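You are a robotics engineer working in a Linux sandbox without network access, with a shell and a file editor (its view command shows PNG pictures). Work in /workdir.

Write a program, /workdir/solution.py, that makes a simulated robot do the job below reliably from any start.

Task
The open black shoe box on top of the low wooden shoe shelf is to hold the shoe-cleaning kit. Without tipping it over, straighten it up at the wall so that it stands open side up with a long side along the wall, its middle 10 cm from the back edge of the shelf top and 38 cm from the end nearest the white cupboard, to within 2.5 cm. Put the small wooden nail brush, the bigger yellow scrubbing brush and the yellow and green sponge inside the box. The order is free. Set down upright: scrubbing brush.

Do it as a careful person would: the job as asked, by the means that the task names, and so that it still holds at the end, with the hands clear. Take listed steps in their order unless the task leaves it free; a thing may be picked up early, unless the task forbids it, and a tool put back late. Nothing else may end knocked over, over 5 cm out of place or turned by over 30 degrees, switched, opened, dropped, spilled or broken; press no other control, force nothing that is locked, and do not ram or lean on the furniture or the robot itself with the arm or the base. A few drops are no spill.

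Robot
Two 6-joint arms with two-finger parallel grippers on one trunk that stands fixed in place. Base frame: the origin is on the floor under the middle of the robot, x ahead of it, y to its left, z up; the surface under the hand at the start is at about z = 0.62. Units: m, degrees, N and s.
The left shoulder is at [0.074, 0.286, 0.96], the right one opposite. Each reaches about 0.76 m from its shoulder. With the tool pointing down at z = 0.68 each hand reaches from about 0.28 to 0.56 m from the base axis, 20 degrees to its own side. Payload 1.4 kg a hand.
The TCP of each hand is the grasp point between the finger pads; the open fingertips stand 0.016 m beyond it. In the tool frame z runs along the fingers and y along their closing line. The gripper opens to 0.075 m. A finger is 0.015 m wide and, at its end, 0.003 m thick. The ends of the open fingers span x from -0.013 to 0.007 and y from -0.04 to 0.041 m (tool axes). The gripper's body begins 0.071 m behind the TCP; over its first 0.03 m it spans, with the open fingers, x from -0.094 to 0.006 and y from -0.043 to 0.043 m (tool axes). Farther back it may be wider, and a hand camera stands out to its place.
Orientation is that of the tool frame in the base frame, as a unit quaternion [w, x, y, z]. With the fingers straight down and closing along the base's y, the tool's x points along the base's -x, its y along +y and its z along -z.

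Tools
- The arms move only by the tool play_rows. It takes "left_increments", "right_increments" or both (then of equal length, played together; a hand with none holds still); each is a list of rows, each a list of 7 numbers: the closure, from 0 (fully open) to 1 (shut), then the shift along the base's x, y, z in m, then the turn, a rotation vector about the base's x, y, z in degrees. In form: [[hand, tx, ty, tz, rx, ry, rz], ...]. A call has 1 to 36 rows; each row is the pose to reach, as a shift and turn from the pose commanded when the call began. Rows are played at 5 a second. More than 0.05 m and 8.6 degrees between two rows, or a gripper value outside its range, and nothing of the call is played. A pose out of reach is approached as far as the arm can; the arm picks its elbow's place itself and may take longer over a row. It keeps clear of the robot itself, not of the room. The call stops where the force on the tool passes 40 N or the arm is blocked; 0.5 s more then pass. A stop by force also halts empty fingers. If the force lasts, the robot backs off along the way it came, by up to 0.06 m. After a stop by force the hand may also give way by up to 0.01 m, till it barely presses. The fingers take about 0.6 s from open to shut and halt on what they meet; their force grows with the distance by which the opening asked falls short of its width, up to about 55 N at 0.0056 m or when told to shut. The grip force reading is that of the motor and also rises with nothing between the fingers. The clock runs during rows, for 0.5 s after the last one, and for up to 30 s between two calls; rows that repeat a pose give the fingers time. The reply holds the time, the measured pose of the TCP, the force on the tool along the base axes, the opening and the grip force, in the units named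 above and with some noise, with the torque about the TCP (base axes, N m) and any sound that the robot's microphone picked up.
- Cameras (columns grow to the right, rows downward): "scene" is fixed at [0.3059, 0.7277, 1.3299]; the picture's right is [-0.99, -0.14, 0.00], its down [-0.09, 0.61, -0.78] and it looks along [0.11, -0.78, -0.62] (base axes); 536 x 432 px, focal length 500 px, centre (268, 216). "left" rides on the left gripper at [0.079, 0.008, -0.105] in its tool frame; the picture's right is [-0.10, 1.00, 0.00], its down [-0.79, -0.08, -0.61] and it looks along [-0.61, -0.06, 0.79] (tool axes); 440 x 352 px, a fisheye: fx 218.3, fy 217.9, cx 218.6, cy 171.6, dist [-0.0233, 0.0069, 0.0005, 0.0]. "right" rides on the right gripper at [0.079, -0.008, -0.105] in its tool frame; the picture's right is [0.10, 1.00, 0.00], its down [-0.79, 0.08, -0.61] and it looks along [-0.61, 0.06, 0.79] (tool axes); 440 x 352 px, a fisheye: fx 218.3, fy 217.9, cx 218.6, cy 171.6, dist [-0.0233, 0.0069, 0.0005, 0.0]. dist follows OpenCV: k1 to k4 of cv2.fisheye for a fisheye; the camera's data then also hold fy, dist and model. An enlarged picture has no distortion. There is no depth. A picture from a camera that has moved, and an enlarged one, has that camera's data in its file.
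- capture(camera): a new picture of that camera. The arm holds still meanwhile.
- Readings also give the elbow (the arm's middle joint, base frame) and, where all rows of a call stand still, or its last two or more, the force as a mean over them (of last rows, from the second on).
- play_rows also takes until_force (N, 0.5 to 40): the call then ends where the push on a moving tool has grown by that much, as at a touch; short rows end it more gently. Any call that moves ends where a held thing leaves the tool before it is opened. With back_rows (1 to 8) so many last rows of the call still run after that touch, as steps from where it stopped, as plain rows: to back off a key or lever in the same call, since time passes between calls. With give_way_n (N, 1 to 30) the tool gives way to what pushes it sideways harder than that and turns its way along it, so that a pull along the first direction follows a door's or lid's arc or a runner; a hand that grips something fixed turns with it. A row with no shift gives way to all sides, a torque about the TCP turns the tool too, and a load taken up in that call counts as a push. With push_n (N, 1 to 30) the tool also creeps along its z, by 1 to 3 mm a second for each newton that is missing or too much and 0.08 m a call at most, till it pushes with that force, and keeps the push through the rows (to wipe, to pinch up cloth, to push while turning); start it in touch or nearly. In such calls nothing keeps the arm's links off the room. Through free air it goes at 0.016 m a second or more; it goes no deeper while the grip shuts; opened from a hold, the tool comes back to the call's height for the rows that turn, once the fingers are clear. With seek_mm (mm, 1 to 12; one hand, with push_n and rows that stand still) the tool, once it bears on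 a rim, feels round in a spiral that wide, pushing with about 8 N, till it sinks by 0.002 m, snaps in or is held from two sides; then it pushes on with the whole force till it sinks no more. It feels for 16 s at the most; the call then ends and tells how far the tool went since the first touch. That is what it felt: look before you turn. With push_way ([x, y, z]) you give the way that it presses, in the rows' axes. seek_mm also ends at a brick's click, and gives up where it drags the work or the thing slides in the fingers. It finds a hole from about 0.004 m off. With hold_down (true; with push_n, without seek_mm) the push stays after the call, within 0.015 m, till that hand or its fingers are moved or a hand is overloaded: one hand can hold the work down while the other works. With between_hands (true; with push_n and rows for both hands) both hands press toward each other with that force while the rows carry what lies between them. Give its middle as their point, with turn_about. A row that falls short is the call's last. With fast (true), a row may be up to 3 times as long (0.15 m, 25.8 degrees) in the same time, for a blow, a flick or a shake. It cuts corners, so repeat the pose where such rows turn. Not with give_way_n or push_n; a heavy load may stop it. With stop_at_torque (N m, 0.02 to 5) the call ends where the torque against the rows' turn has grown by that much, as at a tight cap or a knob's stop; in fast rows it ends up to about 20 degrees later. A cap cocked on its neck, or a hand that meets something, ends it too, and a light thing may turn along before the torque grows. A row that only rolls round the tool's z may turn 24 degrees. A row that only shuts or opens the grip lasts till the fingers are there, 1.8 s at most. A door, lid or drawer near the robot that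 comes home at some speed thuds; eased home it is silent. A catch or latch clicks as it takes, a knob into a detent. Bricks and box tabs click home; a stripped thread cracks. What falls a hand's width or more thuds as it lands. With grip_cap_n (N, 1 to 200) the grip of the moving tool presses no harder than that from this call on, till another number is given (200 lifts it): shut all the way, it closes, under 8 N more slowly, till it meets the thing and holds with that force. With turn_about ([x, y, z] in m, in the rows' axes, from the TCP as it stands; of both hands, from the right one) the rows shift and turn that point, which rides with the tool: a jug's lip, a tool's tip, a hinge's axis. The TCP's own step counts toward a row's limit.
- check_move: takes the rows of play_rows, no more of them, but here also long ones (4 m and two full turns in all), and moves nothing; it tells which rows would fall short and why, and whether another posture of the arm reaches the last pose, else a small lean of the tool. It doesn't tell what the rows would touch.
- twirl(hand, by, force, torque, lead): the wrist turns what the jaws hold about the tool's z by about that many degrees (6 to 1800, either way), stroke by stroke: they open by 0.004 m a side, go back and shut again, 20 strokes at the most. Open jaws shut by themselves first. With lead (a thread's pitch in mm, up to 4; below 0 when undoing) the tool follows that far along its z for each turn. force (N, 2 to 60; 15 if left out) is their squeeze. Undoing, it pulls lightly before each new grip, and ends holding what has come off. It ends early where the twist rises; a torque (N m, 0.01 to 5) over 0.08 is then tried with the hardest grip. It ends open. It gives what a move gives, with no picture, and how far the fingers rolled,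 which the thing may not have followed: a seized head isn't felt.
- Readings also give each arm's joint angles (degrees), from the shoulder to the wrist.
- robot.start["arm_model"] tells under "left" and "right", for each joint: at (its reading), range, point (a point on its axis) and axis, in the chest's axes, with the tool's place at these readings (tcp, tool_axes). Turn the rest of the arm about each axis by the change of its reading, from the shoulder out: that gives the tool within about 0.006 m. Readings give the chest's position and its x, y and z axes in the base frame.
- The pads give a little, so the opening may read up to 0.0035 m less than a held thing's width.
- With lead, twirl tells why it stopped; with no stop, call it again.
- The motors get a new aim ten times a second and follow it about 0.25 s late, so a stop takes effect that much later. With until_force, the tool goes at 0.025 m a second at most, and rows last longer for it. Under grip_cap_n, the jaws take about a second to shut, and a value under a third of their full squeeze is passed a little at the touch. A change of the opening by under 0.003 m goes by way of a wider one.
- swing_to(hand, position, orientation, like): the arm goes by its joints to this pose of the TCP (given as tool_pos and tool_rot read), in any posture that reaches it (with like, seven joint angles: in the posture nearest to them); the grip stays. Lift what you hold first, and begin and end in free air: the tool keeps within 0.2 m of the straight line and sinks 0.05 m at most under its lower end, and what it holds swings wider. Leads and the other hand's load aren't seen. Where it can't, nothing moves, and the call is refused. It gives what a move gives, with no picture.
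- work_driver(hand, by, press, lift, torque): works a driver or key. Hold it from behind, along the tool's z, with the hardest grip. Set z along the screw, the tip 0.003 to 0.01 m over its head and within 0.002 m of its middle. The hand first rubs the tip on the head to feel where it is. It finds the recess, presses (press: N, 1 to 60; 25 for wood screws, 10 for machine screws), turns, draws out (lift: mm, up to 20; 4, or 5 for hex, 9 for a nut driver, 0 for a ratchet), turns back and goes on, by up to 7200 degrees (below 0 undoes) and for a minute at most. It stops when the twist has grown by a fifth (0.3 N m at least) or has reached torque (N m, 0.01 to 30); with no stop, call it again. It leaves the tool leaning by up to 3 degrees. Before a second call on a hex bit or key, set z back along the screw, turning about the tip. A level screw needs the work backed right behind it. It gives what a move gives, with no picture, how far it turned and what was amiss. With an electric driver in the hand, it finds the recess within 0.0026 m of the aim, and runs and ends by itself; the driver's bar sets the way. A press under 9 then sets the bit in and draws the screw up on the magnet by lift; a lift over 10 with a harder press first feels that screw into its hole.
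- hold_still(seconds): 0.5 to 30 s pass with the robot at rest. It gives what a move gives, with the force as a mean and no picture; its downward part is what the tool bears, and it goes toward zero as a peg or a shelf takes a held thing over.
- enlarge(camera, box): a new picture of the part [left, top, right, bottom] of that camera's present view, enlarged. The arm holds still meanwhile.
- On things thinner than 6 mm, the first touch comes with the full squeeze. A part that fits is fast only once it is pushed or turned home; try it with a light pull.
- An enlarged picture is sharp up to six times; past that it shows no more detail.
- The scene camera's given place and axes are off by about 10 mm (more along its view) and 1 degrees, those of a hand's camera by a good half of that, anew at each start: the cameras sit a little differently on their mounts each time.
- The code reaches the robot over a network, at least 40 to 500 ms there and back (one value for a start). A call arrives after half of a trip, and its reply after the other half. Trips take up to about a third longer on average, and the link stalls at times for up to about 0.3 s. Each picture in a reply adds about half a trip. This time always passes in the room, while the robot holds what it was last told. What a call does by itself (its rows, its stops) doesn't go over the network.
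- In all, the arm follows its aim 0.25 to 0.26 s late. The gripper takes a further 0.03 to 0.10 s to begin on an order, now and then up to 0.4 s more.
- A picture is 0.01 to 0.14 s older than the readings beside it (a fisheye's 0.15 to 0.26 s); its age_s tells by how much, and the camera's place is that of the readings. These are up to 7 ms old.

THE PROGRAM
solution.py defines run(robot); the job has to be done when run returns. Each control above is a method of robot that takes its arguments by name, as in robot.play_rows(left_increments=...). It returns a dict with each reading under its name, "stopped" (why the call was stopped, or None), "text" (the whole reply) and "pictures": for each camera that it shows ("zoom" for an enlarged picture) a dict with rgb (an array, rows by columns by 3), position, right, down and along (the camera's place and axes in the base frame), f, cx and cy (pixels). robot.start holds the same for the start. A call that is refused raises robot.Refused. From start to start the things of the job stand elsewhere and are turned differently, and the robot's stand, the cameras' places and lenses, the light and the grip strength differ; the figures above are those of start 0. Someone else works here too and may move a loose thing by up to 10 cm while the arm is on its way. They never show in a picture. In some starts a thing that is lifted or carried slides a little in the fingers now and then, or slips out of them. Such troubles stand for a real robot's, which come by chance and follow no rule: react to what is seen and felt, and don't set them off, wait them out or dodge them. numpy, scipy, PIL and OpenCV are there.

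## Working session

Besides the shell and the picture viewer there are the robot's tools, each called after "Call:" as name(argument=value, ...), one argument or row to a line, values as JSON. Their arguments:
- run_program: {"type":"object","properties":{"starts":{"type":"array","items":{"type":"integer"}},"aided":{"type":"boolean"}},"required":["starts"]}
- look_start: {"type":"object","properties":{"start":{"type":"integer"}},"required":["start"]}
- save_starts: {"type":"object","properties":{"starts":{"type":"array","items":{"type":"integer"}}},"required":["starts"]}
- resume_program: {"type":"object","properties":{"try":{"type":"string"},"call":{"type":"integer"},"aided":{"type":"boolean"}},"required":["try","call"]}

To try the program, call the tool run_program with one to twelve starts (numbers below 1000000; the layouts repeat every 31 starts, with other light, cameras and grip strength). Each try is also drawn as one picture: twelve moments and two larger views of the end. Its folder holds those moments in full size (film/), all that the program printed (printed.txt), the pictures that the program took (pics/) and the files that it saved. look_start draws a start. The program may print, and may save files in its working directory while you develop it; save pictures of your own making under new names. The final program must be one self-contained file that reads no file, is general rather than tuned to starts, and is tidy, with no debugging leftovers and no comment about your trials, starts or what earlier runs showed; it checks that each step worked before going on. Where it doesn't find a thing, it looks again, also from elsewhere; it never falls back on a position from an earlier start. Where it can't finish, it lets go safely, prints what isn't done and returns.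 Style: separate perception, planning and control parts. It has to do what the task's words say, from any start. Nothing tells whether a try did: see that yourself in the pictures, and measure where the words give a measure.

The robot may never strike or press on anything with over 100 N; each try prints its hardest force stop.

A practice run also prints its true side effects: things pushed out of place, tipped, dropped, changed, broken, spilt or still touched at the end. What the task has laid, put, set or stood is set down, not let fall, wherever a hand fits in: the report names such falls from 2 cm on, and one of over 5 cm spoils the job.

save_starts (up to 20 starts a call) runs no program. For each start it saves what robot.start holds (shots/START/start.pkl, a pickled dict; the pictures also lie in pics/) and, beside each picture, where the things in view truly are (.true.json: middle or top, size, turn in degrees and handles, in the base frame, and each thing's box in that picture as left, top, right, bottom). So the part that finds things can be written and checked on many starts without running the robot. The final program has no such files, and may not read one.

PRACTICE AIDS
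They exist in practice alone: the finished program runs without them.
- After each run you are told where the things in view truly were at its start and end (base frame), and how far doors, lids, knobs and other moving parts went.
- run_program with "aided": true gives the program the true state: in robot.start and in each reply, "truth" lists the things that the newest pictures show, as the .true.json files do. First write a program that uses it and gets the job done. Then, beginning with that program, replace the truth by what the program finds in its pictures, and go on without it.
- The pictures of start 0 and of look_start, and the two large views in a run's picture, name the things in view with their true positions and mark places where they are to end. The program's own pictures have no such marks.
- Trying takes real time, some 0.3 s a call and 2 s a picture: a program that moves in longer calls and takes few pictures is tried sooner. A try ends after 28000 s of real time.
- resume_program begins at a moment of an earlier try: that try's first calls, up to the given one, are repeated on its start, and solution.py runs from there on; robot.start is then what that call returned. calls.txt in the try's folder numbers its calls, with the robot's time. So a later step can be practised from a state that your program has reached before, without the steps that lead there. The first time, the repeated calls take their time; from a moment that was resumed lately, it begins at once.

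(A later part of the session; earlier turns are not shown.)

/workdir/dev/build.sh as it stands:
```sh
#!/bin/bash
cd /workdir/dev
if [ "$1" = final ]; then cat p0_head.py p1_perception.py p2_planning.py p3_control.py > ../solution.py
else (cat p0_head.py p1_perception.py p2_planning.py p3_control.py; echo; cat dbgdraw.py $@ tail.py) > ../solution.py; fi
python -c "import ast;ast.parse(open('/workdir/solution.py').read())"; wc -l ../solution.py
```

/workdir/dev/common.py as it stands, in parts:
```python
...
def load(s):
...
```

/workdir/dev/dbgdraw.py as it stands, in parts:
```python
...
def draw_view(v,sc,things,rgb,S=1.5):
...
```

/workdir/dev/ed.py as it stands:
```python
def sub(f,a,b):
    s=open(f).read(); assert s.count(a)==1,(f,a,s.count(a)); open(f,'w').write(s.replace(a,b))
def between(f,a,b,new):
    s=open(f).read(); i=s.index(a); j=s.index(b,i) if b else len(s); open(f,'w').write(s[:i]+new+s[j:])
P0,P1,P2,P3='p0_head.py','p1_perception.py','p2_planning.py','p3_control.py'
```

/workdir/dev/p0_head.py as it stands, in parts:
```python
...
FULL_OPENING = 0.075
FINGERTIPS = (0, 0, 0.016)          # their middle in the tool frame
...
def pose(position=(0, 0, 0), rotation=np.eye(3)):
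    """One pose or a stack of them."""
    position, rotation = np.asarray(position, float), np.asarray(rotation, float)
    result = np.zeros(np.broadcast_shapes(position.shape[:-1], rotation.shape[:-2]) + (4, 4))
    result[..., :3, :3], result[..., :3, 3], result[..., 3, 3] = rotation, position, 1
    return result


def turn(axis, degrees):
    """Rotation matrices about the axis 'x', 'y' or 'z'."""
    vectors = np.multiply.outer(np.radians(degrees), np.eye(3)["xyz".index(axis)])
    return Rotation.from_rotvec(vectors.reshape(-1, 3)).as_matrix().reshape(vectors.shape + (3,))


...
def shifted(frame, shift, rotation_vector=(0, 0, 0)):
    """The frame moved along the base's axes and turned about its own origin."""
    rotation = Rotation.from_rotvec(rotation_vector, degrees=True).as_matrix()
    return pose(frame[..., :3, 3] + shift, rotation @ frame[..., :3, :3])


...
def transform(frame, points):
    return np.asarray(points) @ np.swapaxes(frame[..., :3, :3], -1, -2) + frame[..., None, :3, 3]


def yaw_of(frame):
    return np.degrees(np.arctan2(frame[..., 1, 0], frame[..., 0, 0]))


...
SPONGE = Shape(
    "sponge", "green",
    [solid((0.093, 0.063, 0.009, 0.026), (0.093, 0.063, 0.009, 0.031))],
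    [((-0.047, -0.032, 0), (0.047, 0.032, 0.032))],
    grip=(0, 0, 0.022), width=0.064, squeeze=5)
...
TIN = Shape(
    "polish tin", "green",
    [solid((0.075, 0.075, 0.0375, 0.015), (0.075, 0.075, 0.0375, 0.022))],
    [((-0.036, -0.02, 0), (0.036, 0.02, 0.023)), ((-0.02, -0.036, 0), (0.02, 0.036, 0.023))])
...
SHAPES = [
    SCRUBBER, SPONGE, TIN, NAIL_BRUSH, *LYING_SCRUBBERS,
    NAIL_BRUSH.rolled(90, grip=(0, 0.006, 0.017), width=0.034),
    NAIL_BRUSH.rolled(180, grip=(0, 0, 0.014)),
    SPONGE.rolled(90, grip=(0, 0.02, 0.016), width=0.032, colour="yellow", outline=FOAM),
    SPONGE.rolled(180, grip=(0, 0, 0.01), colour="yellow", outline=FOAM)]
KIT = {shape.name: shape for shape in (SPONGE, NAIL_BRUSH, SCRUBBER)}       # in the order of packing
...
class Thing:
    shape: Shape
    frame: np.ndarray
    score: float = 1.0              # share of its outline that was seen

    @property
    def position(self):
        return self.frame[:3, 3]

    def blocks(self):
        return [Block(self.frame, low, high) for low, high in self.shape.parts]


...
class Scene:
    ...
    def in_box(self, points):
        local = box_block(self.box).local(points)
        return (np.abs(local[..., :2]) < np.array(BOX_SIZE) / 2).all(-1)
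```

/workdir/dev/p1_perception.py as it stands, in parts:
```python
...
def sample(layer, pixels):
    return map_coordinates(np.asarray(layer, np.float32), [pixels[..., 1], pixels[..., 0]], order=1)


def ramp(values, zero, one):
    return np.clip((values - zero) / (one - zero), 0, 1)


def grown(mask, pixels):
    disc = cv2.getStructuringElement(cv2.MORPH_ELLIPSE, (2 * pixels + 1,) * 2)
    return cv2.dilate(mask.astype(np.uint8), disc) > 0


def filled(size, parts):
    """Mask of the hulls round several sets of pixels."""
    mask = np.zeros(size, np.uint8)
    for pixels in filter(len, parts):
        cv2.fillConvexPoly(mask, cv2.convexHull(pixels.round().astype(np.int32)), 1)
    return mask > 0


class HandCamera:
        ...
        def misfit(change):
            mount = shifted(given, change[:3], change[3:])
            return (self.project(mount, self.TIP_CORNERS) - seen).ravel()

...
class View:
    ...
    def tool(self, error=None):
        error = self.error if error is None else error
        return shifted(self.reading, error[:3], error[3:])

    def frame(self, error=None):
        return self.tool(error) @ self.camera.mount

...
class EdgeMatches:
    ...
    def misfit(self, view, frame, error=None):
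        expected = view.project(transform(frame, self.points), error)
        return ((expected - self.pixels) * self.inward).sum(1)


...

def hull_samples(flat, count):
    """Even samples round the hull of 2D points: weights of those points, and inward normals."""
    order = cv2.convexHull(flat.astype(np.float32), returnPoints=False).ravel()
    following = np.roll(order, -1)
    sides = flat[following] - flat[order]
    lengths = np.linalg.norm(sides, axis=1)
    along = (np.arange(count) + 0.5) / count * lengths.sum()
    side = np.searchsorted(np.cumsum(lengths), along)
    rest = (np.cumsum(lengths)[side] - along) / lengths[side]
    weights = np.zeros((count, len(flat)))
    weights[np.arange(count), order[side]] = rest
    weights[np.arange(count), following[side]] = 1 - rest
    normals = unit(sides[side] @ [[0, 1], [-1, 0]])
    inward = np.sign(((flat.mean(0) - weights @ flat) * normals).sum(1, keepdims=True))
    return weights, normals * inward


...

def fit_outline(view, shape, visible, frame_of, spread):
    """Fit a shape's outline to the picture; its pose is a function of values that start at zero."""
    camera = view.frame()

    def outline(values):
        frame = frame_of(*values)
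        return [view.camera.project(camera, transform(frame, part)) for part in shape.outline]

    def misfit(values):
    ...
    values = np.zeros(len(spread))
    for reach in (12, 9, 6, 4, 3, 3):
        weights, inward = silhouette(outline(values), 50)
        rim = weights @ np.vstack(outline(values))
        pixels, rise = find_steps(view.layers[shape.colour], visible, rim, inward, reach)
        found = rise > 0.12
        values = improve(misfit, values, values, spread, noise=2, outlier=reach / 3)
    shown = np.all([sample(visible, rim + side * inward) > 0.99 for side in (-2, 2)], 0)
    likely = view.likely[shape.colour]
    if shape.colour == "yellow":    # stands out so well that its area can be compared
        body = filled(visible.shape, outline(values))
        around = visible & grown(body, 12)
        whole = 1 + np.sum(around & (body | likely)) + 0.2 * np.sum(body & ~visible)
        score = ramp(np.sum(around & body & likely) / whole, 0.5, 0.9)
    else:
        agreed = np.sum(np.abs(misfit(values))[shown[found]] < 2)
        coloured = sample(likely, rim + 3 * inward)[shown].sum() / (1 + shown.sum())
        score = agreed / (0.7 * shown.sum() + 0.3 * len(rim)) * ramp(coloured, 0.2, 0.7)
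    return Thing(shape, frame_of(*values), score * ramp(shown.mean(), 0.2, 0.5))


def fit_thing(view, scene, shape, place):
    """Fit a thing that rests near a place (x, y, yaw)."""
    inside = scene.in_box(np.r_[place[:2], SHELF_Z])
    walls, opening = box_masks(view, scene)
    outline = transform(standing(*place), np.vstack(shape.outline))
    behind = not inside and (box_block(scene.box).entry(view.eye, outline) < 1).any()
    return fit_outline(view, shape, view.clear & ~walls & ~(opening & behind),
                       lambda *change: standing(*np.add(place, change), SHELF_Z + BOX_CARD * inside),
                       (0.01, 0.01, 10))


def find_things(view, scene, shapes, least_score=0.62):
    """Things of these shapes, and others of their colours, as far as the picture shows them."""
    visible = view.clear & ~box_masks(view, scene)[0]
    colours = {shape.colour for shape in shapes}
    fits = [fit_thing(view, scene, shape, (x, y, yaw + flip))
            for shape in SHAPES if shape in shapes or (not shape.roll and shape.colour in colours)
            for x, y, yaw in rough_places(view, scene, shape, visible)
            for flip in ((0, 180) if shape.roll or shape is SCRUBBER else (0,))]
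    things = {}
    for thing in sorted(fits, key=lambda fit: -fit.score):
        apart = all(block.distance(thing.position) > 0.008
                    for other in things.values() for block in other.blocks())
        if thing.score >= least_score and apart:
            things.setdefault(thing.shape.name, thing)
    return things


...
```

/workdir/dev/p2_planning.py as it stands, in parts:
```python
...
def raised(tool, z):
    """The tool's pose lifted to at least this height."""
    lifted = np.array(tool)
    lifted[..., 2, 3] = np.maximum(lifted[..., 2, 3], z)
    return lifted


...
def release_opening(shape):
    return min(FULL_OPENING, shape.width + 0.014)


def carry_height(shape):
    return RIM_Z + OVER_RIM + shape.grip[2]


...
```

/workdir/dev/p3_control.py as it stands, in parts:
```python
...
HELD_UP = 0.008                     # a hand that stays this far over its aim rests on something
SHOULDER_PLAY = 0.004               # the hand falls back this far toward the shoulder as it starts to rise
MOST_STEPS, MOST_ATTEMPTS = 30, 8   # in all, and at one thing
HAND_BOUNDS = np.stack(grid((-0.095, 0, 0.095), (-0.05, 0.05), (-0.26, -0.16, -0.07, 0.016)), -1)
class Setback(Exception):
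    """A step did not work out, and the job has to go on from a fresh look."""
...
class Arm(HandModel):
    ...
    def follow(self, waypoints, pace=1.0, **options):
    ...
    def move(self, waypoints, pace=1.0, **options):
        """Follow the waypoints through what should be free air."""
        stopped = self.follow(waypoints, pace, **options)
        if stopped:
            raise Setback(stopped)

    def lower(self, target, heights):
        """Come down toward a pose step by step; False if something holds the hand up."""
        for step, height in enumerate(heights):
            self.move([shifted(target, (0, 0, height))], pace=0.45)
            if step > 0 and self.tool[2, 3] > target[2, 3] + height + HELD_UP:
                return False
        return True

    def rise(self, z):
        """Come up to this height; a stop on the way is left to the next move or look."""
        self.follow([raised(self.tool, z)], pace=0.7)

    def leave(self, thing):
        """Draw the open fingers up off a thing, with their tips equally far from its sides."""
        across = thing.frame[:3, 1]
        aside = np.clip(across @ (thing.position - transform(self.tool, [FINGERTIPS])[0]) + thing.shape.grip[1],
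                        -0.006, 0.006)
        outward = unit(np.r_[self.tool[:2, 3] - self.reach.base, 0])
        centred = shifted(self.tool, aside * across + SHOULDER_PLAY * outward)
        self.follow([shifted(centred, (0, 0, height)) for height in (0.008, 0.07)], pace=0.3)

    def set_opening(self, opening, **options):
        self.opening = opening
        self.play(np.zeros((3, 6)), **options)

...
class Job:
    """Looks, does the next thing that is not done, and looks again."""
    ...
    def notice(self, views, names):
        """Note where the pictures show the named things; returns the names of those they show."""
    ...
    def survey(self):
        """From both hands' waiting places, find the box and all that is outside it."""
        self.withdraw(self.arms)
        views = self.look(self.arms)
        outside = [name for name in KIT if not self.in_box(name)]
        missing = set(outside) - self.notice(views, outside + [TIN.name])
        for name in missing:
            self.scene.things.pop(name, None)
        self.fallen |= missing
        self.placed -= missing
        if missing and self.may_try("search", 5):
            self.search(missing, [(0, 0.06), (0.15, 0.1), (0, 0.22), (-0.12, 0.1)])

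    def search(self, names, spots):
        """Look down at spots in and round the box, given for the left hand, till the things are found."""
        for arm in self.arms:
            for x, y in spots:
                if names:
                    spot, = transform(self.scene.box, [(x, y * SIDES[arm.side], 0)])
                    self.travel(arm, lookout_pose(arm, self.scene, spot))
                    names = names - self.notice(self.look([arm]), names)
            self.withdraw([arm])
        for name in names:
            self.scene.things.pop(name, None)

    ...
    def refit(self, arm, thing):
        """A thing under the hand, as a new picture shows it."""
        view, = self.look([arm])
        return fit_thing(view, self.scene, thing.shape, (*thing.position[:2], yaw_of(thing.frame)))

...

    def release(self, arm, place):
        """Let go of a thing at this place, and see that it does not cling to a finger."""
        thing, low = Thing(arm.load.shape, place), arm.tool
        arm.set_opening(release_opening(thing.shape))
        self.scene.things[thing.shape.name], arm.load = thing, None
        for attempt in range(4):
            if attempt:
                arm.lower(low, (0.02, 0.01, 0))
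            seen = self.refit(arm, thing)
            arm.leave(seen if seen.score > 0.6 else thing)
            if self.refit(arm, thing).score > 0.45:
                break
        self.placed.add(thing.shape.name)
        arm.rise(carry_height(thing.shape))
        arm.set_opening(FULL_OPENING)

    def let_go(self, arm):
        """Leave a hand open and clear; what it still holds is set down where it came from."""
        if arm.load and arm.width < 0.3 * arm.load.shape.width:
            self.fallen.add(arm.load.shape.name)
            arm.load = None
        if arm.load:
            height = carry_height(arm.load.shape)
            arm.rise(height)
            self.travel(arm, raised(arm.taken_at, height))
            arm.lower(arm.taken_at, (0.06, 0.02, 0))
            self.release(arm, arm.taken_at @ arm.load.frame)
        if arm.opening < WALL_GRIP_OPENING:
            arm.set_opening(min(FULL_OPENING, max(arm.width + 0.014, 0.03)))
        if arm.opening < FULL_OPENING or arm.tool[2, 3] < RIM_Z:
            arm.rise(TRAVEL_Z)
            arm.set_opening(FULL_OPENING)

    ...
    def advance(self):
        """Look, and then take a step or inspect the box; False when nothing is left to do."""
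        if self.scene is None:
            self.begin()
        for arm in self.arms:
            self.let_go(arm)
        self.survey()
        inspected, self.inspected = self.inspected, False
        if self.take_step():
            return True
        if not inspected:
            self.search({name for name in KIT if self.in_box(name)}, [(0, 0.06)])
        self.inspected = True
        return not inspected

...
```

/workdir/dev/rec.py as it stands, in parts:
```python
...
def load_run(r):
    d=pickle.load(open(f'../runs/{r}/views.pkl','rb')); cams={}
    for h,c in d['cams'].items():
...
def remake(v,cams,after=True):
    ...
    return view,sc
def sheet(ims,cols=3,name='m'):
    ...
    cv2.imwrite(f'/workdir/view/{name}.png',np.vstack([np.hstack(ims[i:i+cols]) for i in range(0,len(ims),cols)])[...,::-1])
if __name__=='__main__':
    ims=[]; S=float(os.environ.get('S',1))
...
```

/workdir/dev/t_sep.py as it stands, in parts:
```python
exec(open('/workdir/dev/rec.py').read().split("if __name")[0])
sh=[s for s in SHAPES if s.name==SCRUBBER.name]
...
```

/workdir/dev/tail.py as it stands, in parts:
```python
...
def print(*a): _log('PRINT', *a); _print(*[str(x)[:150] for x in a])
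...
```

```bash
cd /workdir/runs/013_start14; sed -n '/stand_up>take l n3/,/survey/p' log.txt | cut -c1-120;  grep -E 'scr[0-9 ]|PRINT|refit' log.txt | sed 's/look e.*box ([^)]*)//; s/| pol2[^|]*//' | cut -c1-90; python - <<'E'
import cv2,glob,numpy as np
f=sorted(glob.glob('film/*.png')); print(f)
ims=[cv2.resize(cv2.imread(x),(480,360)) for x in f[3:7]]
cv2.imwrite('/workdir/view/m.png',np.hstack(ims))
E
```

```text
#29 288s stand_up>take l n3 g1.00 grip_=50 p(457 262 670) -3/37/1 F(-2 -0 2) w35.6/49  
#30 291s stand_up>take l n10 g1.00  p(445 262 812) -3/35/1 F(1 0 -4) w35.6/48  
#31 294s stand_up>travel l n14 g1.00  p(574 280 836) -4/41/-75 F(-3 -2 1) w35.6/49  
#32 296s stand_up>bring_down l n4 g1.00  p(567 281 826) -8/42/-76 F(-4 -3 0) w35.6/49  
  #33 look e(4 3 -4|-0.7 2.2 1.1) agree 0.97 1.00 box (-1 9 0d)
#34 299s stand_up>bring_down l n7 g1.00  p(559 277 776) -10/44/-75 F(-4 0 1) w35.6/49  
#35 301s stand_up>bring_down l n6 g1.00  p(564 277 741) -9/42/-75 F(-3 -0 2) w35.6/49  
#36 303s stand_up>bring_down l n6 g1.00  p(563 276 696) -11/46/-75 F(-4 0 3) w35.6/48  
#37 305s stand_up>bring_down l n5 g1.00  p(563 276 665) -10/45/-75 F(-4 -0 2) w35.6/49  
#38 307s stand_up>bring_down l n4 g1.00  p(566 277 654) -11/45/-75 F(-4 -0 4) w35.6/49  
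#39 309s stand_up l n3 g0.36  p(569 277 660) -17/50/-75 F(3 1 0) w47.5/0  
#40 313s stand_up l n17 g0.36  p(520 328 655) -8/41/-75 F(3 0 -3) w47.5/0  
#41 316s stand_up>let_go l n9 g0.36  p(522 329 801) -9/42/-75 F(1 0 -1) w47.5/0  
#42 317s stand_up>let_go l n3 g0.00  p(520 329 800) -7/41/-76 F(-0 -0 -2) w74.9/0  
#43 321s survey>withdraw>travel l n15 g0.00  p(411 258 965) -2/10/0 F(-1 0 -1) w74.9/0  
  #12  | nai3 0.98 (1 -2 1d) | spo1 1.00 (-2 0 -0d) | scr MISSING
  #14  | scr MISSING
  #16  | scr MISSING
  #18  | scr4 0.92 (-2 -1 0d)
  #21  | scr4 0.82 (-1 -2 -0d)
  #25  | scr4 0.87 (1 -3 -1d)
  #45  | scr0 0.98 (-1 2 -1d)
  #47  | scr0 1.00 (3 2 -0d)
  #51  | scr0 1.00 (3 2 -0d)
  #68  | refit scr 0.55 (-7 -0)
  #70  | refit scr 1.00 (1 3)
  #93  | nai3 0.89 (2 -3 -1d) | scr0 1.00 (-3 -1 -0d) | spo1 0.99 (-4 -1 0d)
PRINT Done.
['film/00_227s.png', 'film/01_241s.png', 'film/02_255s.png', 'film/03_271s.png', 'film/04_286s.png', 'film/05_301s.png', 'film/06_335s.png', 'film/07_355s.png', 'film/08_376s.png', 'film/09_396s.png', 'film/10_420s.png', 'film/11_426s.png']
```

View /workdir/view/m.png

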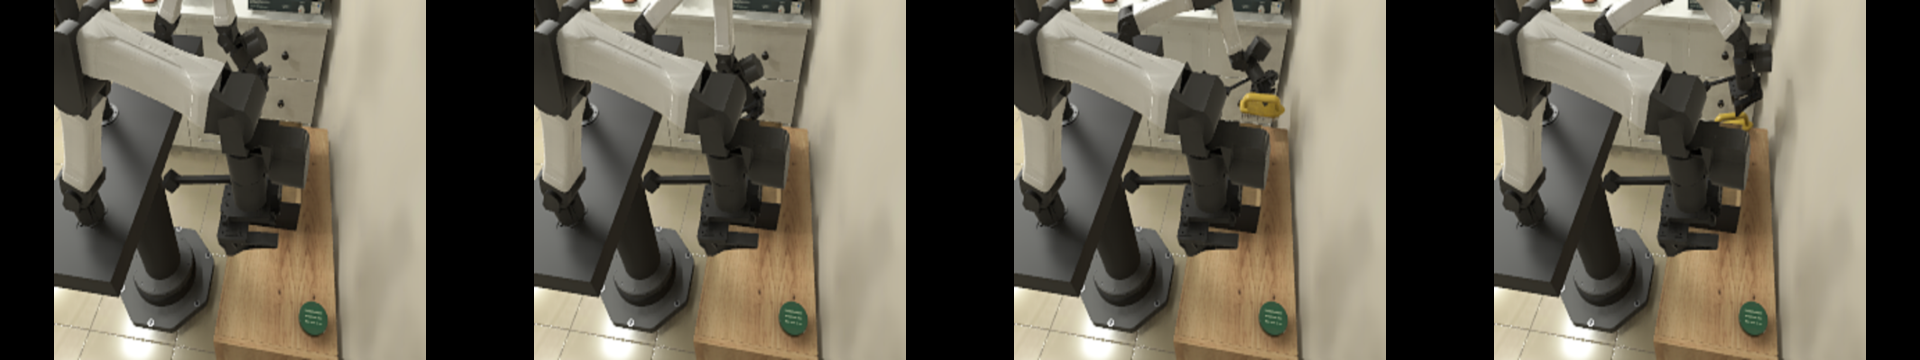

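```bash
cd /workdir/dev; python - <<'E'
from ed import *
sub(P3,'''        for name in missing:
            self.scene.things.pop(name, None)
        self.fallen |= missing
        self.placed -= missing
''','''        self.fallen |= missing
        self.placed -= missing
        missing -= self.notice(views, missing)
        for name in missing:
            self.scene.things.pop(name, None)
''')
E
./build.sh
```

```text
1801 ../solution.py
```

Call:
run_program(
  starts=[45,19,36,32,33,38,40,41],
  aided=true,
)

```text
start 45: the program ran to its end; ended at 241 s after 140 calls; force stops 0; side effects: none; picture: runs/014_start45/film.png
truly, at the start (base frame, m): shoe box middle [0.543, 0.05, 0.678], turned 105.0 degrees; shoe shelf top top [0.525, -0.05, 0.62], turned -90.0 degrees; nail brush middle [0.452, -0.203, 0.637], turned -115.0 degrees; shoe box top [0.543, 0.05, 0.624], turned 105.0 degrees; scrubbing brush middle [0.487, 0.286, 0.662], turned 0.0 degrees; sponge middle [0.462, -0.329, 0.636]; shoe dryer door middle [0.482, 0.751, 0.985], turned to 0.0 degrees (shut 0.0, open 110.0); shoe dryer knob middle [0.543, 0.736, 0.829], turned to 0.0 degrees (shut 0.0, open 90.0)
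truly, at the end (base frame, m): shoe box middle [0.579, -0.05, 0.678], turned 91.0 degrees; shoe shelf top top [0.525, -0.05, 0.62], turned -90.0 degrees; nail brush middle [0.552, -0.011, 0.641], turned -89.0 degrees; shoe box top [0.579, -0.05, 0.624], turned 91.0 degrees; scrubbing brush middle [0.614, 0.009, 0.666], turned -89.0 degrees; sponge middle [0.573, -0.139, 0.64]; neutral polish lid middle [0.62, -0.344, 0.639], turned 0.0 degrees; neutral shoe polish tin middle [0.62, -0.344, 0.63], turned 0.0 degrees
truly, parts that move: shoe dryer door turns from 0 (shut) to 110 (open) degrees: 0 at the start, 0 to 0 on the way, 0 at the end; shoe dryer knob turns from 0 (shut) to 90 (open) degrees: 0 at the start, 0 to 0 on the way, 0 at the end; pedal bin lid turns from 0 (shut) to 94 (open) degrees: -0 at the start, -0 to -0 on the way, -0 at the end
Done.

start 19: the program ran to its end; ended at 220 s after 130 calls; force stops 0; side effects: none; picture: runs/014_start19/film.png
truly, at the start (base frame, m): shoe box middle [0.502, 0.007, 0.678], turned 105.0 degrees; shoe shelf top top [0.475, -0.05, 0.62], turned -90.0 degrees; nail brush middle [0.404, -0.246, 0.637], turned -51.0 degrees; shoe box top [0.502, 0.007, 0.624], turned 105.0 degrees; scrubbing brush middle [0.498, 0.242, 0.662], turned -174.0 degrees; sponge middle [0.372, -0.39, 0.636]; shoe dryer door middle [0.432, 0.751, 0.985], turned to 0.0 degrees (shut 0.0, open 110.0); shoe dryer knob middle [0.493, 0.736, 0.829], turned to 0.0 degrees (shut 0.0, open 90.0); neutral polish lid middle [0.529, -0.37, 0.639], turned 0.0 degrees; neutral shoe polish tin middle [0.529, -0.37, 0.63], turned 0.0 degrees
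truly, at the end (base frame, m): shoe box middle [0.534, -0.049, 0.678], turned 91.0 degrees; nail brush middle [0.507, -0.018, 0.641], turned 92.0 degrees; shoe box top [0.534, -0.049, 0.624], turned 91.0 degrees; scrubbing brush middle [0.573, 0.003, 0.666], turned 92.0 degrees; sponge middle [0.54, -0.133, 0.64]; neutral polish lid middle [0.529, -0.37, 0.639], turned 0.0 degrees; neutral shoe polish tin middle [0.529, -0.37, 0.63], turned 0.0 degrees
truly, parts that move: shoe dryer door turns from 0 (shut) to 110 (open) degrees: 0 at the start, 0 to 0 on the way, 0 at the end; shoe dryer knob turns from 0 (shut) to 90 (open) degrees: 0 at the start, 0 to 0 on the way, 0 at the end; pedal bin lid turns from 0 (shut) to 94 (open) degrees: -0 at the start, -0 to -0 on the way, -0 at the end
Done.

start 36: the program ran to its end; ended at 232 s after 127 calls; force stops 0; side effects: none; picture: runs/014_start36/film.png
truly, at the start (base frame, m): shoe box middle [0.389, -0.022, 0.678], turned 105.0 degrees; shoe shelf top top [0.425, -0.1, 0.62], turned -90.0 degrees; nail brush middle [0.403, -0.265, 0.637], turned 74.0 degrees; shoe box top [0.389, -0.022, 0.624], turned 105.0 degrees; scrubbing brush middle [0.395, 0.236, 0.662], turned 0.0 degrees; sponge middle [0.31, -0.334, 0.636]; neutral polish lid middle [0.52, -0.377, 0.639], turned 0.0 degrees; neutral shoe polish tin middle [0.52, -0.377, 0.63], turned 0.0 degrees
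truly, at the end (base frame, m): shoe box middle [0.481, -0.103, 0.678], turned 90.0 degrees; nail brush middle [0.453, -0.091, 0.641], turned -90.0 degrees; shoe box top [0.481, -0.103, 0.624], turned 90.0 degrees; scrubbing brush middle [0.514, -0.045, 0.666], turned -91.0 degrees; sponge middle [0.497, -0.183, 0.64]; neutral polish lid middle [0.52, -0.377, 0.639], turned 0.0 degrees; neutral shoe polish tin middle [0.52, -0.377, 0.63], turned 0.0 degrees
truly, parts that move: shoe dryer knob turns from 0 (shut) to 90 (open) degrees: 0 at the start, 0 to 0 on the way, 0 at the end; shoe dryer door turns from 0 (shut) to 110 (open) degrees: 0 at the start, 0 to 0 on the way, 0 at the end; pedal bin lid turns from 0 (shut) to 94 (open) degrees: -0 at the start, -0 to -0 on the way, -0 at the end
Done.

start 32: the program ran to its end; ended at 240 s after 125 calls; force stops 0; side effects: none; picture: runs/014_start32/film.png
truly, at the start (base frame, m): shoe box middle [0.462, 0.088, 0.678], turned 105.0 degrees; shoe shelf top top [0.475, 0.0, 0.62], turned -90.0 degrees; nail brush middle [0.379, -0.161, 0.637], turned 177.0 degrees; shoe box top [0.462, 0.088, 0.624], turned 105.0 degrees; scrubbing brush middle [0.417, 0.31, 0.662], turned 0.0 degrees; sponge middle [0.412, -0.28, 0.636]
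truly, at the end (base frame, m): shoe box middle [0.537, -0.004, 0.678], turned 91.0 degrees; nail brush middle [0.513, 0.025, 0.641], turned -89.0 degrees; shoe box top [0.537, -0.004, 0.624], turned 91.0 degrees; scrubbing brush middle [0.571, 0.044, 0.666], turned -89.0 degrees; sponge middle [0.552, -0.09, 0.64]; neutral polish lid middle [0.55, -0.32, 0.639], turned 0.0 degrees; neutral shoe polish tin middle [0.55, -0.32, 0.63], turned 0.0 degrees
truly, parts that move: pedal bin lid turns from 0 (shut) to 94 (open) degrees: -0 at the start, -0 to -0 on the way, -0 at the end
Done.

start 33: the program ran to its end; ended at 190 s after 123 calls; force stops 0; side effects: none; picture: runs/014_start33/film.png
truly, at the start (base frame, m): shoe box middle [0.36, -0.023, 0.678], turned 105.0 degrees; shoe shelf top top [0.425, -0.05, 0.62], turned -90.0 degrees; nail brush middle [0.365, -0.24, 0.637], turned 0.0 degrees; shoe box top [0.36, -0.023, 0.624], turned 105.0 degrees; scrubbing brush middle [0.516, 0.282, 0.662], turned 10.0 degrees; sponge middle [0.395, -0.336, 0.636]
truly, at the end (base frame, m): shoe box middle [0.482, -0.053, 0.678], turned 90.0 degrees; nail brush middle [0.444, -0.036, 0.641], turned 91.0 degrees; shoe box top [0.482, -0.053, 0.624], turned 90.0 degrees; scrubbing brush middle [0.514, 0.009, 0.666], turned -90.0 degrees; sponge middle [0.45, -0.142, 0.64]; neutral polish lid middle [0.545, -0.37, 0.639], turned 0.0 degrees; neutral shoe polish tin middle [0.545, -0.37, 0.63], turned 0.0 degrees
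truly, parts that move: pedal bin lid turns from 0 (shut) to 94 (open) degrees: -0 at the start, -0 to -0 on the way, -0 at the end
Done.

start 38: the program ran to its end; ended at 206 s after 124 calls; force stops 0; side effects: none; picture: runs/014_start38/film.png
truly, at the start (base frame, m): shoe box middle [0.431, 0.063, 0.678], turned 105.0 degrees; shoe shelf top top [0.475, -0.05, 0.62], turned -90.0 degrees; nail brush middle [0.374, -0.194, 0.637], turned 174.0 degrees; shoe box top [0.431, 0.063, 0.624], turned 105.0 degrees; scrubbing brush middle [0.437, 0.297, 0.662], turned 0.0 degrees; sponge middle [0.388, -0.379, 0.636]; neutral polish lid middle [0.57, -0.333, 0.639], turned 0.0 degrees; neutral shoe polish tin middle [0.57, -0.333, 0.63], turned 0.0 degrees
truly, at the end (base frame, m): shoe box middle [0.533, -0.05, 0.678], turned 91.0 degrees; nail brush middle [0.506, -0.013, 0.641], turned -89.0 degrees; shoe box top [0.533, -0.05, 0.624], turned 91.0 degrees; scrubbing brush middle [0.567, 0.005, 0.666], turned -89.0 degrees; sponge middle [0.529, -0.137, 0.64]; neutral polish lid middle [0.57, -0.333, 0.639], turned 0.0 degrees; neutral shoe polish tin middle [0.57, -0.333, 0.63], turned 0.0 degrees
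truly, parts that move: pedal bin lid turns from 0 (shut) to 94 (open) degrees: -0 at the start, -0 to -0 on the way, -0 at the end
Done.

start 40: the program ran to its end; ended at 265 s after 133 calls; force stops 0; side effects: none; picture: runs/014_start40/film.png
truly, at the start (base frame, m): shoe box middle [0.481, 0.054, 0.678], turned 105.0 degrees; shoe shelf top top [0.525, 0.0, 0.62], turned -90.0 degrees; nail brush middle [0.552, -0.194, 0.637], turned -58.0 degrees; shoe box top [0.481, 0.054, 0.624], turned 105.0 degrees; scrubbing brush middle [0.551, 0.297, 0.662], turned -17.0 degrees; sponge middle [0.42, -0.321, 0.636]; neutral polish lid middle [0.597, -0.32, 0.639], turned 0.0 degrees; neutral shoe polish tin middle [0.597, -0.32, 0.63], turned 0.0 degrees
truly, at the end (base frame, m): shoe box middle [0.583, -0.006, 0.678], turned 90.0 degrees; shoe shelf top top [0.525, 0.0, 0.62], turned -90.0 degrees; nail brush middle [0.549, 0.03, 0.641], turned 106.0 degrees; shoe box top [0.583, -0.006, 0.624], turned 90.0 degrees; scrubbing brush middle [0.614, 0.051, 0.666], turned -89.0 degrees; sponge middle [0.598, -0.096, 0.64]; neutral polish lid middle [0.597, -0.32, 0.639], turned 0.0 degrees; neutral shoe polish tin middle [0.597, -0.32, 0.63], turned 0.0 degrees
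truly, parts that move: pedal bin lid turns from 0 (shut) to 94 (open) degrees: -0 at the start, -0 to -0 on the way, -0 at the end
Done.

start 41: the program ran to its end; ended at 274 s after 145 calls; force stops 0; side effects: none; picture: runs/014_start41/film.png
truly, at the start (base frame, m): shoe box middle [0.533, 0.037, 0.678], turned 105.0 degrees; shoe shelf top top [0.525, -0.05, 0.62], turned -90.0 degrees; nail brush middle [0.49, -0.205, 0.637], turned 31.0 degrees; shoe box top [0.533, 0.037, 0.624], turned 105.0 degrees; scrubbing brush middle [0.519, 0.289, 0.662], turned -173.0 degrees; sponge middle [0.512, -0.327, 0.636]; neutral polish lid middle [0.62, -0.351, 0.639], turned 0.0 degrees; neutral shoe polish tin middle [0.62, -0.351, 0.63], turned 0.0 degrees
truly, at the end (base frame, m): shoe box middle [0.583, -0.052, 0.678], turned 90.0 degrees; shoe shelf top top [0.525, -0.05, 0.62], turned -90.0 degrees; nail brush middle [0.558, -0.018, 0.641], turned 90.0 degrees; shoe box top [0.583, -0.052, 0.624], turned 90.0 degrees; scrubbing brush middle [0.626, -0.001, 0.666], turned 90.0 degrees; sponge middle [0.576, -0.14, 0.64]; neutral polish lid middle [0.62, -0.351, 0.639], turned 0.0 degrees; neutral shoe polish tin middle [0.62, -0.351, 0.63], turned 0.0 degrees
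truly, parts that move: pedal bin lid turns from 0 (shut) to 94 (open) degrees: -0 at the start, -0 to -0 on the way, -0 at the end
Done.
```

```bash
cd /workdir/dev; cat > t_rel.py <<'E'
import glob,re,sys,numpy as np
P=lambda s:np.array(re.search(r' p\((.*?)\)',s).group(1).split(),float)
for d in sorted(glob.glob(f'/workdir/runs/{sys.argv[1]}_*')):
    L=open(d+'/log.txt').read().split('\n'); out=[]
    for i,l in enumerate(L[:-2]):
        if 'refit' in l and 'refit' in L[i+2]:
            yaw=np.radians(float(re.search(r'\) (-?\d+)/',L[i+1]).group(1))); dd=P(L[i+1])-P(L[i-1])
            out.append(l.split('refit ')[1]+' s%.0f '%(dd@[-np.sin(yaw),np.cos(yaw),0])+L[i+2].split('refit ')[1][4:])
    print(d[23:],' | '.join(out))
E
python t_rel.py 014
```

```text
19 spo 0.74 (0 5) s4 0.41 (-4 12) | spo 0.84 (-4 15) s5 0.88 (-3 9) | nai 0.65 (-4 1) s0 0.88 (0 2) | scr 1.00 (-3 5) s0 0.99 (-4 4)
32 spo 0.95 (-1 9) s-1 0.98 (-3 8) | nai 0.85 (3 -3) s2 0.68 (5 -5) | scr 1.00 (4 -1) s-1 0.94 (3 -3)
33 spo 0.83 (-1 1) s2 0.90 (-1 3) | nai 0.60 (-5 1) s1 0.78 (-4 4) | scr 0.00 (-0 0) s5 0.97 (-1 -3)
36 spo 0.50 (-0 -0) s1 0.55 (-1 -1) | nai 0.61 (1 1) s-1 0.66 (-0 1) | scr 1.00 (-0 -2) s0 0.97 (-0 -4)
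38 spo 0.76 (0 1) s-0 1.00 (1 0) | nai 0.63 (4 0) s-1 0.52 (2 0) | scr 1.00 (3 -1) s-0 0.96 (2 -3)
40 spo 0.77 (-2 -4) s-2 0.86 (-1 -7) | nai 0.61 (-2 0) s1 0.73 (-2 1) | scr 1.00 (5 -3) s-7 1.00 (1 -6)
41 spo 0.74 (1 1) s1 0.56 (-1 0) | nai 0.86 (-1 -2) s0 0.57 (3 -1) | scr 1.00 (2 -2) s0 1.00 (2 -0)
45 spo 0.55 (-0 0) s1 0.86 (1 -0) | nai 0.71 (1 -0) s2 0.78 (1 -0) | scr 1.00 (5 1) s-3 0.94 (2 -1)
```

```bash
cd /workdir/dev; grep -B1 'refit spo' ../runs/014_start19/log.txt | cut -c1-130; cat > /tmp/a.py <<'E'
exec(open('/workdir/dev/rec.py').read().split("if __name")[0])
ims=[]
for r,k in (('014_start19',4),('014_start32',2),('014_start36',2),('014_start41',2)):
    V,c=load_run(r)
    for v in [v for v in V.values() if 'refit' in v['where']][:k]:
        view,sc=remake(v,c); rgb=np.clip(280*(v['rgb']/255.)**.7,0,255).astype(np.uint8)
        im=draw_view(view,sc,[Thing(SHAPES[i],f) for i,f in v['found']],rgb,1.3)[40:325,130:440].copy(); cv2.putText(im,r[9:]+'#%d'%v['n'],(2,12),0,.4,(255,255,0)); ims.append(im)
sheet(ims,5)
E
python /tmp/a.py
```

```text
#34 57s pack>release r n3 g0.00  p(522 -78 651) 104/-9/-8 F(2 2 -1) w74.5/0  
  #35 look e(-1 -1 1|0.7 -0.8 1.5) agree 0.93 0.89 box (-0 -1 -0d) | refit spo 0.74 (0 5)
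#36 60s pack>release r n10 g0.00  p(519 -81 706) 104/-9/-7 F(4 2 -2) w74.5/0  
  #37 look e(-1 -0 0|0.6 -0.8 1.4) agree 0.97 0.80 box (-0 -1 -0d) | refit spo 0.41 (-4 12)
--
#40 65s pack>release r n4 g0.00  p(526 -78 655) 103/-8/-10 F(-5 -3 4) w74.5/0  
  #41 look e(0 0 1|0.6 -1.4 0.9) agree 0.79 0.65 box (-0 -1 -0d) | refit spo 0.84 (-4 15)
#42 68s pack>release r n10 g0.00  p(522 -81 707) 103/-9/-8 F(3 3 -2) w74.5/0  
  #43 look e(-1 -0 1|0.4 -1.0 1.3) agree 0.95 0.73 box (-0 -1 -0d) | refit spo 0.88 (-3 9)
```

View /workdir/view/m.png

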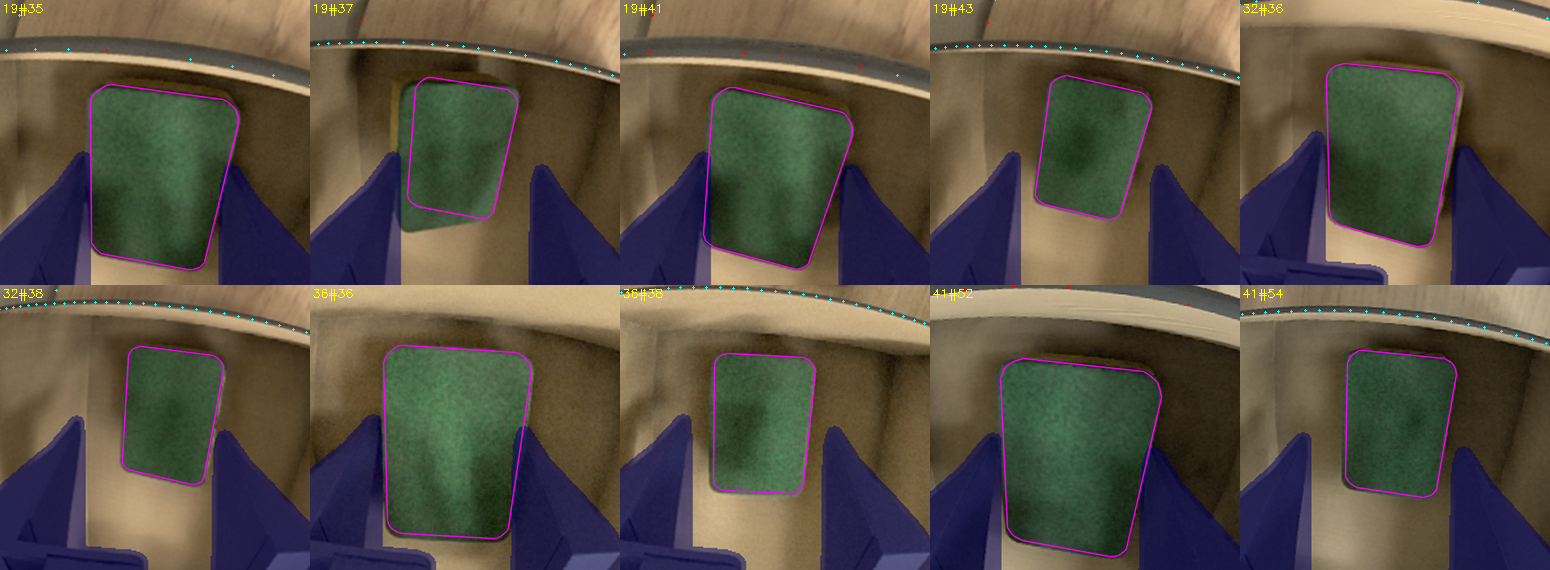

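```bash
cd /workdir/dev; python - <<'E'
from ed import *
between(P1,"    likely = view.likely[shape.colour]\n","def fit_thing",'''    likely = view.likely[shape.colour]
    agreed = np.sum(np.abs(misfit(values))[shown[found]] < 2) / (0.7 * shown.sum() + 0.3 * len(rim))
    by_edges = agreed * ramp(sample(likely, rim + 3 * inward)[shown].sum() / (1 + shown.sum()), 0.2, 0.7)
    by_area = ramp(overlap(filled(visible.shape, outline(values)), likely, visible), 0.5, 0.9)
    score = {"yellow": by_area, "green": max(by_area, by_edges), "beech": by_edges}[shape.colour]
    return Thing(shape, frame_of(*values), score * ramp(shown.mean(), 0.2, 0.5))


''')
sub(P1,"def fit_outline(",'''def overlap(body, patch, visible):
    """From 0 to 1, how well a mask covers the coloured patch at its place; hidden parts count against it."""
    around = visible & grown(body, 12)
    return np.sum(around & body & patch) / (1 + np.sum(around & (body | patch)) + 0.2 * np.sum(body & ~visible))


def fit_outline(''')
between(P3,"SHOULDER_PLAY =","MOST_STEPS","")
between(P3,"    def leave(","    def set_opening",'''    def leave(self, thing):
        """Draw the open fingers up off a thing, with their tips equally far from its sides."""
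        across = thing.frame[:3, 1]
        aside = across @ (transform(thing.frame, [thing.shape.grip]) - transform(self.tool, [FINGERTIPS]))[0]
        centred = shifted(self.tool, np.clip(aside, -0.007, 0.007) * across)
        for height in (0.004, 0.011, 0.022, 0.06):
            self.follow([shifted(centred, (0, 0, height))], pace=0.45)

''')
between(P3,"    def release(","    def let_go",'''    def release(self, arm, place):
        """Let go of a thing at this place, and see that it stays there.

        The sponge may hook on a fingertip; it comes off when the hand goes down and leaves anew.
        """
        shape, low = arm.load.shape, arm.tool
        arm.set_opening(release_opening(shape))
        thing = self.scene.things[shape.name] = Thing(shape, place)
        arm.load = None
        for attempt in range(4 if shape.name == SPONGE.name else 1):
            if attempt:
                arm.lower(low, (0.02, 0.01, 0))
            arm.rise(arm.tool[2, 3] + JOINT_PLAY)
            seen = self.refit(arm, thing)
            arm.leave(seen if seen.score > LEAST_SCORE else thing)
            seen = self.refit(arm, thing)
            if seen.score > 0.8:
                break
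        arm.rise(carry_height(shape))
        arm.set_opening(FULL_OPENING)
        self.placed.add(shape.name)
        if seen.score > 0.5:
            self.scene.things[shape.name] = seen
        elif self.in_box(shape.name):
            self.search({shape.name}, IN_THE_BOX)

''')
sub(P3,"MOST_STEPS, MOST","JOINT_PLAY = 0.015                  # a rise by this much only takes up the joints' friction\nIN_THE_BOX = [(0, 0.06)]            # spots for the left hand to look at, in the box's frame\nROUND_THE_BOX = [(0.15, 0.1), (0, 0.22), (-0.12, 0.1)]\nMOST_STEPS, MOST")
sub(P3,"[(0, 0.06), (0.15, 0.1), (0, 0.22), (-0.12, 0.1)])","IN_THE_BOX + ROUND_THE_BOX)")
sub(P3,"self.in_box(name)}, [(0, 0.06)])","self.in_box(name)}, IN_THE_BOX)")
sub(P3,'Look down at spots in and round the box, given for the left hand, till the things are found.','With each hand, look down at spots till the named things are found; forget those that are not.')
sub(P1,"def find_things(view, scene, shapes, least_score=0.62):","def find_things(view, scene, shapes):")
sub(P1,">= least_score",">= LEAST_SCORE")
sub(P1,"def hull_samples(","LEAST_SCORE = 0.62\n\n\ndef hull_samples(")
sub(P0,"# share of its outline that was seen","# from 0 to 1, how well a picture bore it out")
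E
cat > /tmp/a.py <<'E'
exec(open('/workdir/dev/rec.py').read().split("if __name")[0])
A=[];B=[]
for d in sorted(glob.glob('../runs/014_*')):
    V,c=load_run(d[8:]); out=[]
    for n,v in V.items():
        if 'refit' in v['where'] and v['found'][0][0]==1:
            view,sc=remake(v,c); f=sc.things['sponge'].frame; out.append(fit_thing(view,sc,SPONGE,(*f[:2,3],yaw_of(f))).score)
        elif v['found'] and v['side']=='right':
            view,sc=remake(v,c); th=find_things(view,sc,[SPONGE,TIN])
            for i,f in v['found']:
                if i in (1,2):
                    t=th.get(SHAPES[i].name)
                    if not t or np.linalg.norm(t.position-f[:3,3])>.004: print(d,n,i,t and (t.score,t.position-f[:3,3]))
                    else: A.append(t.score); B.append(max(fit_thing(view,sc,SHAPES[3-i],(*f[:2,3],y)).score for y in (0,60,120)))
    print(d[12:],np.array(out))
print(np.sort(A)[:5],np.sort(B)[-5:])
E
python /tmp/a.py
```

```text
start19 [1.   0.81 1.   1.  ]
start32 [1. 1.]
start33 [1. 1.]
start36 [1. 1.]
start38 [1. 1.]
start40 [1. 1.]
start41 [1. 1.]
start45 [1. 1.]
[1. 1. 1. 1. 1.] [0.69 0.7  0.7  0.7  0.7 ]
```

```bash
cd /workdir/dev; python - <<'E'
from ed import *
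between(P1,"    by_area = ramp(overlap","    return Thing(shape, frame_of",'''    area = overlap(filled(visible.shape, outline(values)), likely, visible)
    score = {"yellow": ramp(area, 0.5, 0.9), "green": max(ramp(area, 0.7, 0.92), by_edges),
             "beech": by_edges}[shape.colour]
''')
E
cat > x_drop.py <<'E'

import zlib
_X = dict(rng=None, plan=None)
_take00, _down00, _init00 = Job.take, Job.bring_down, Job.__init__
def _xinit(job, robot):
    _init00(job, robot)
    r = _X['rng'] = np.random.default_rng(zlib.crc32(robot.start['pictures']['left']['rgb'][100:110, 200:210].tobytes()))
    _X['plan'] = {n: r.choice(X_MODES) for n in KIT}
def _xdrop(arm, name, roll):
    print('DROP', name, _X['plan'].pop(name), round(roll))
    if roll: arm.follow([arm.tool @ pose((0, 0, 0), turn('x', roll))])
    arm.set_opening(FULL_OPENING); arm.set_opening(0)
    raise Setback('dropped')
def _xtake(job, plan):
    ok = _take00(job, plan)
    if ok and _X['plan'].get(plan.name) == 'lift': _xdrop(plan.hand, plan.name, _X['rng'].choice([-1, 1]) * _X['rng'].uniform(15, 40))
    return ok
def _xdown(job, arm, target):
    name = arm.load.shape.name; m = _X['plan'].get(name)
    if m == 'over': arm.move([raised(target, carry_height(arm.load.shape))])
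    if m in ('approach', 'over'): _xdrop(arm, name, 0)
    return _down00(job, arm, target)
X_MODES = ['lift', 'lift', 'approach', 'over']
Job.take, Job.bring_down, Job.__init__ = _xtake, _xdown, _xinit
E
./build.sh x_drop.py
```

```text
1841 ../solution.py
```

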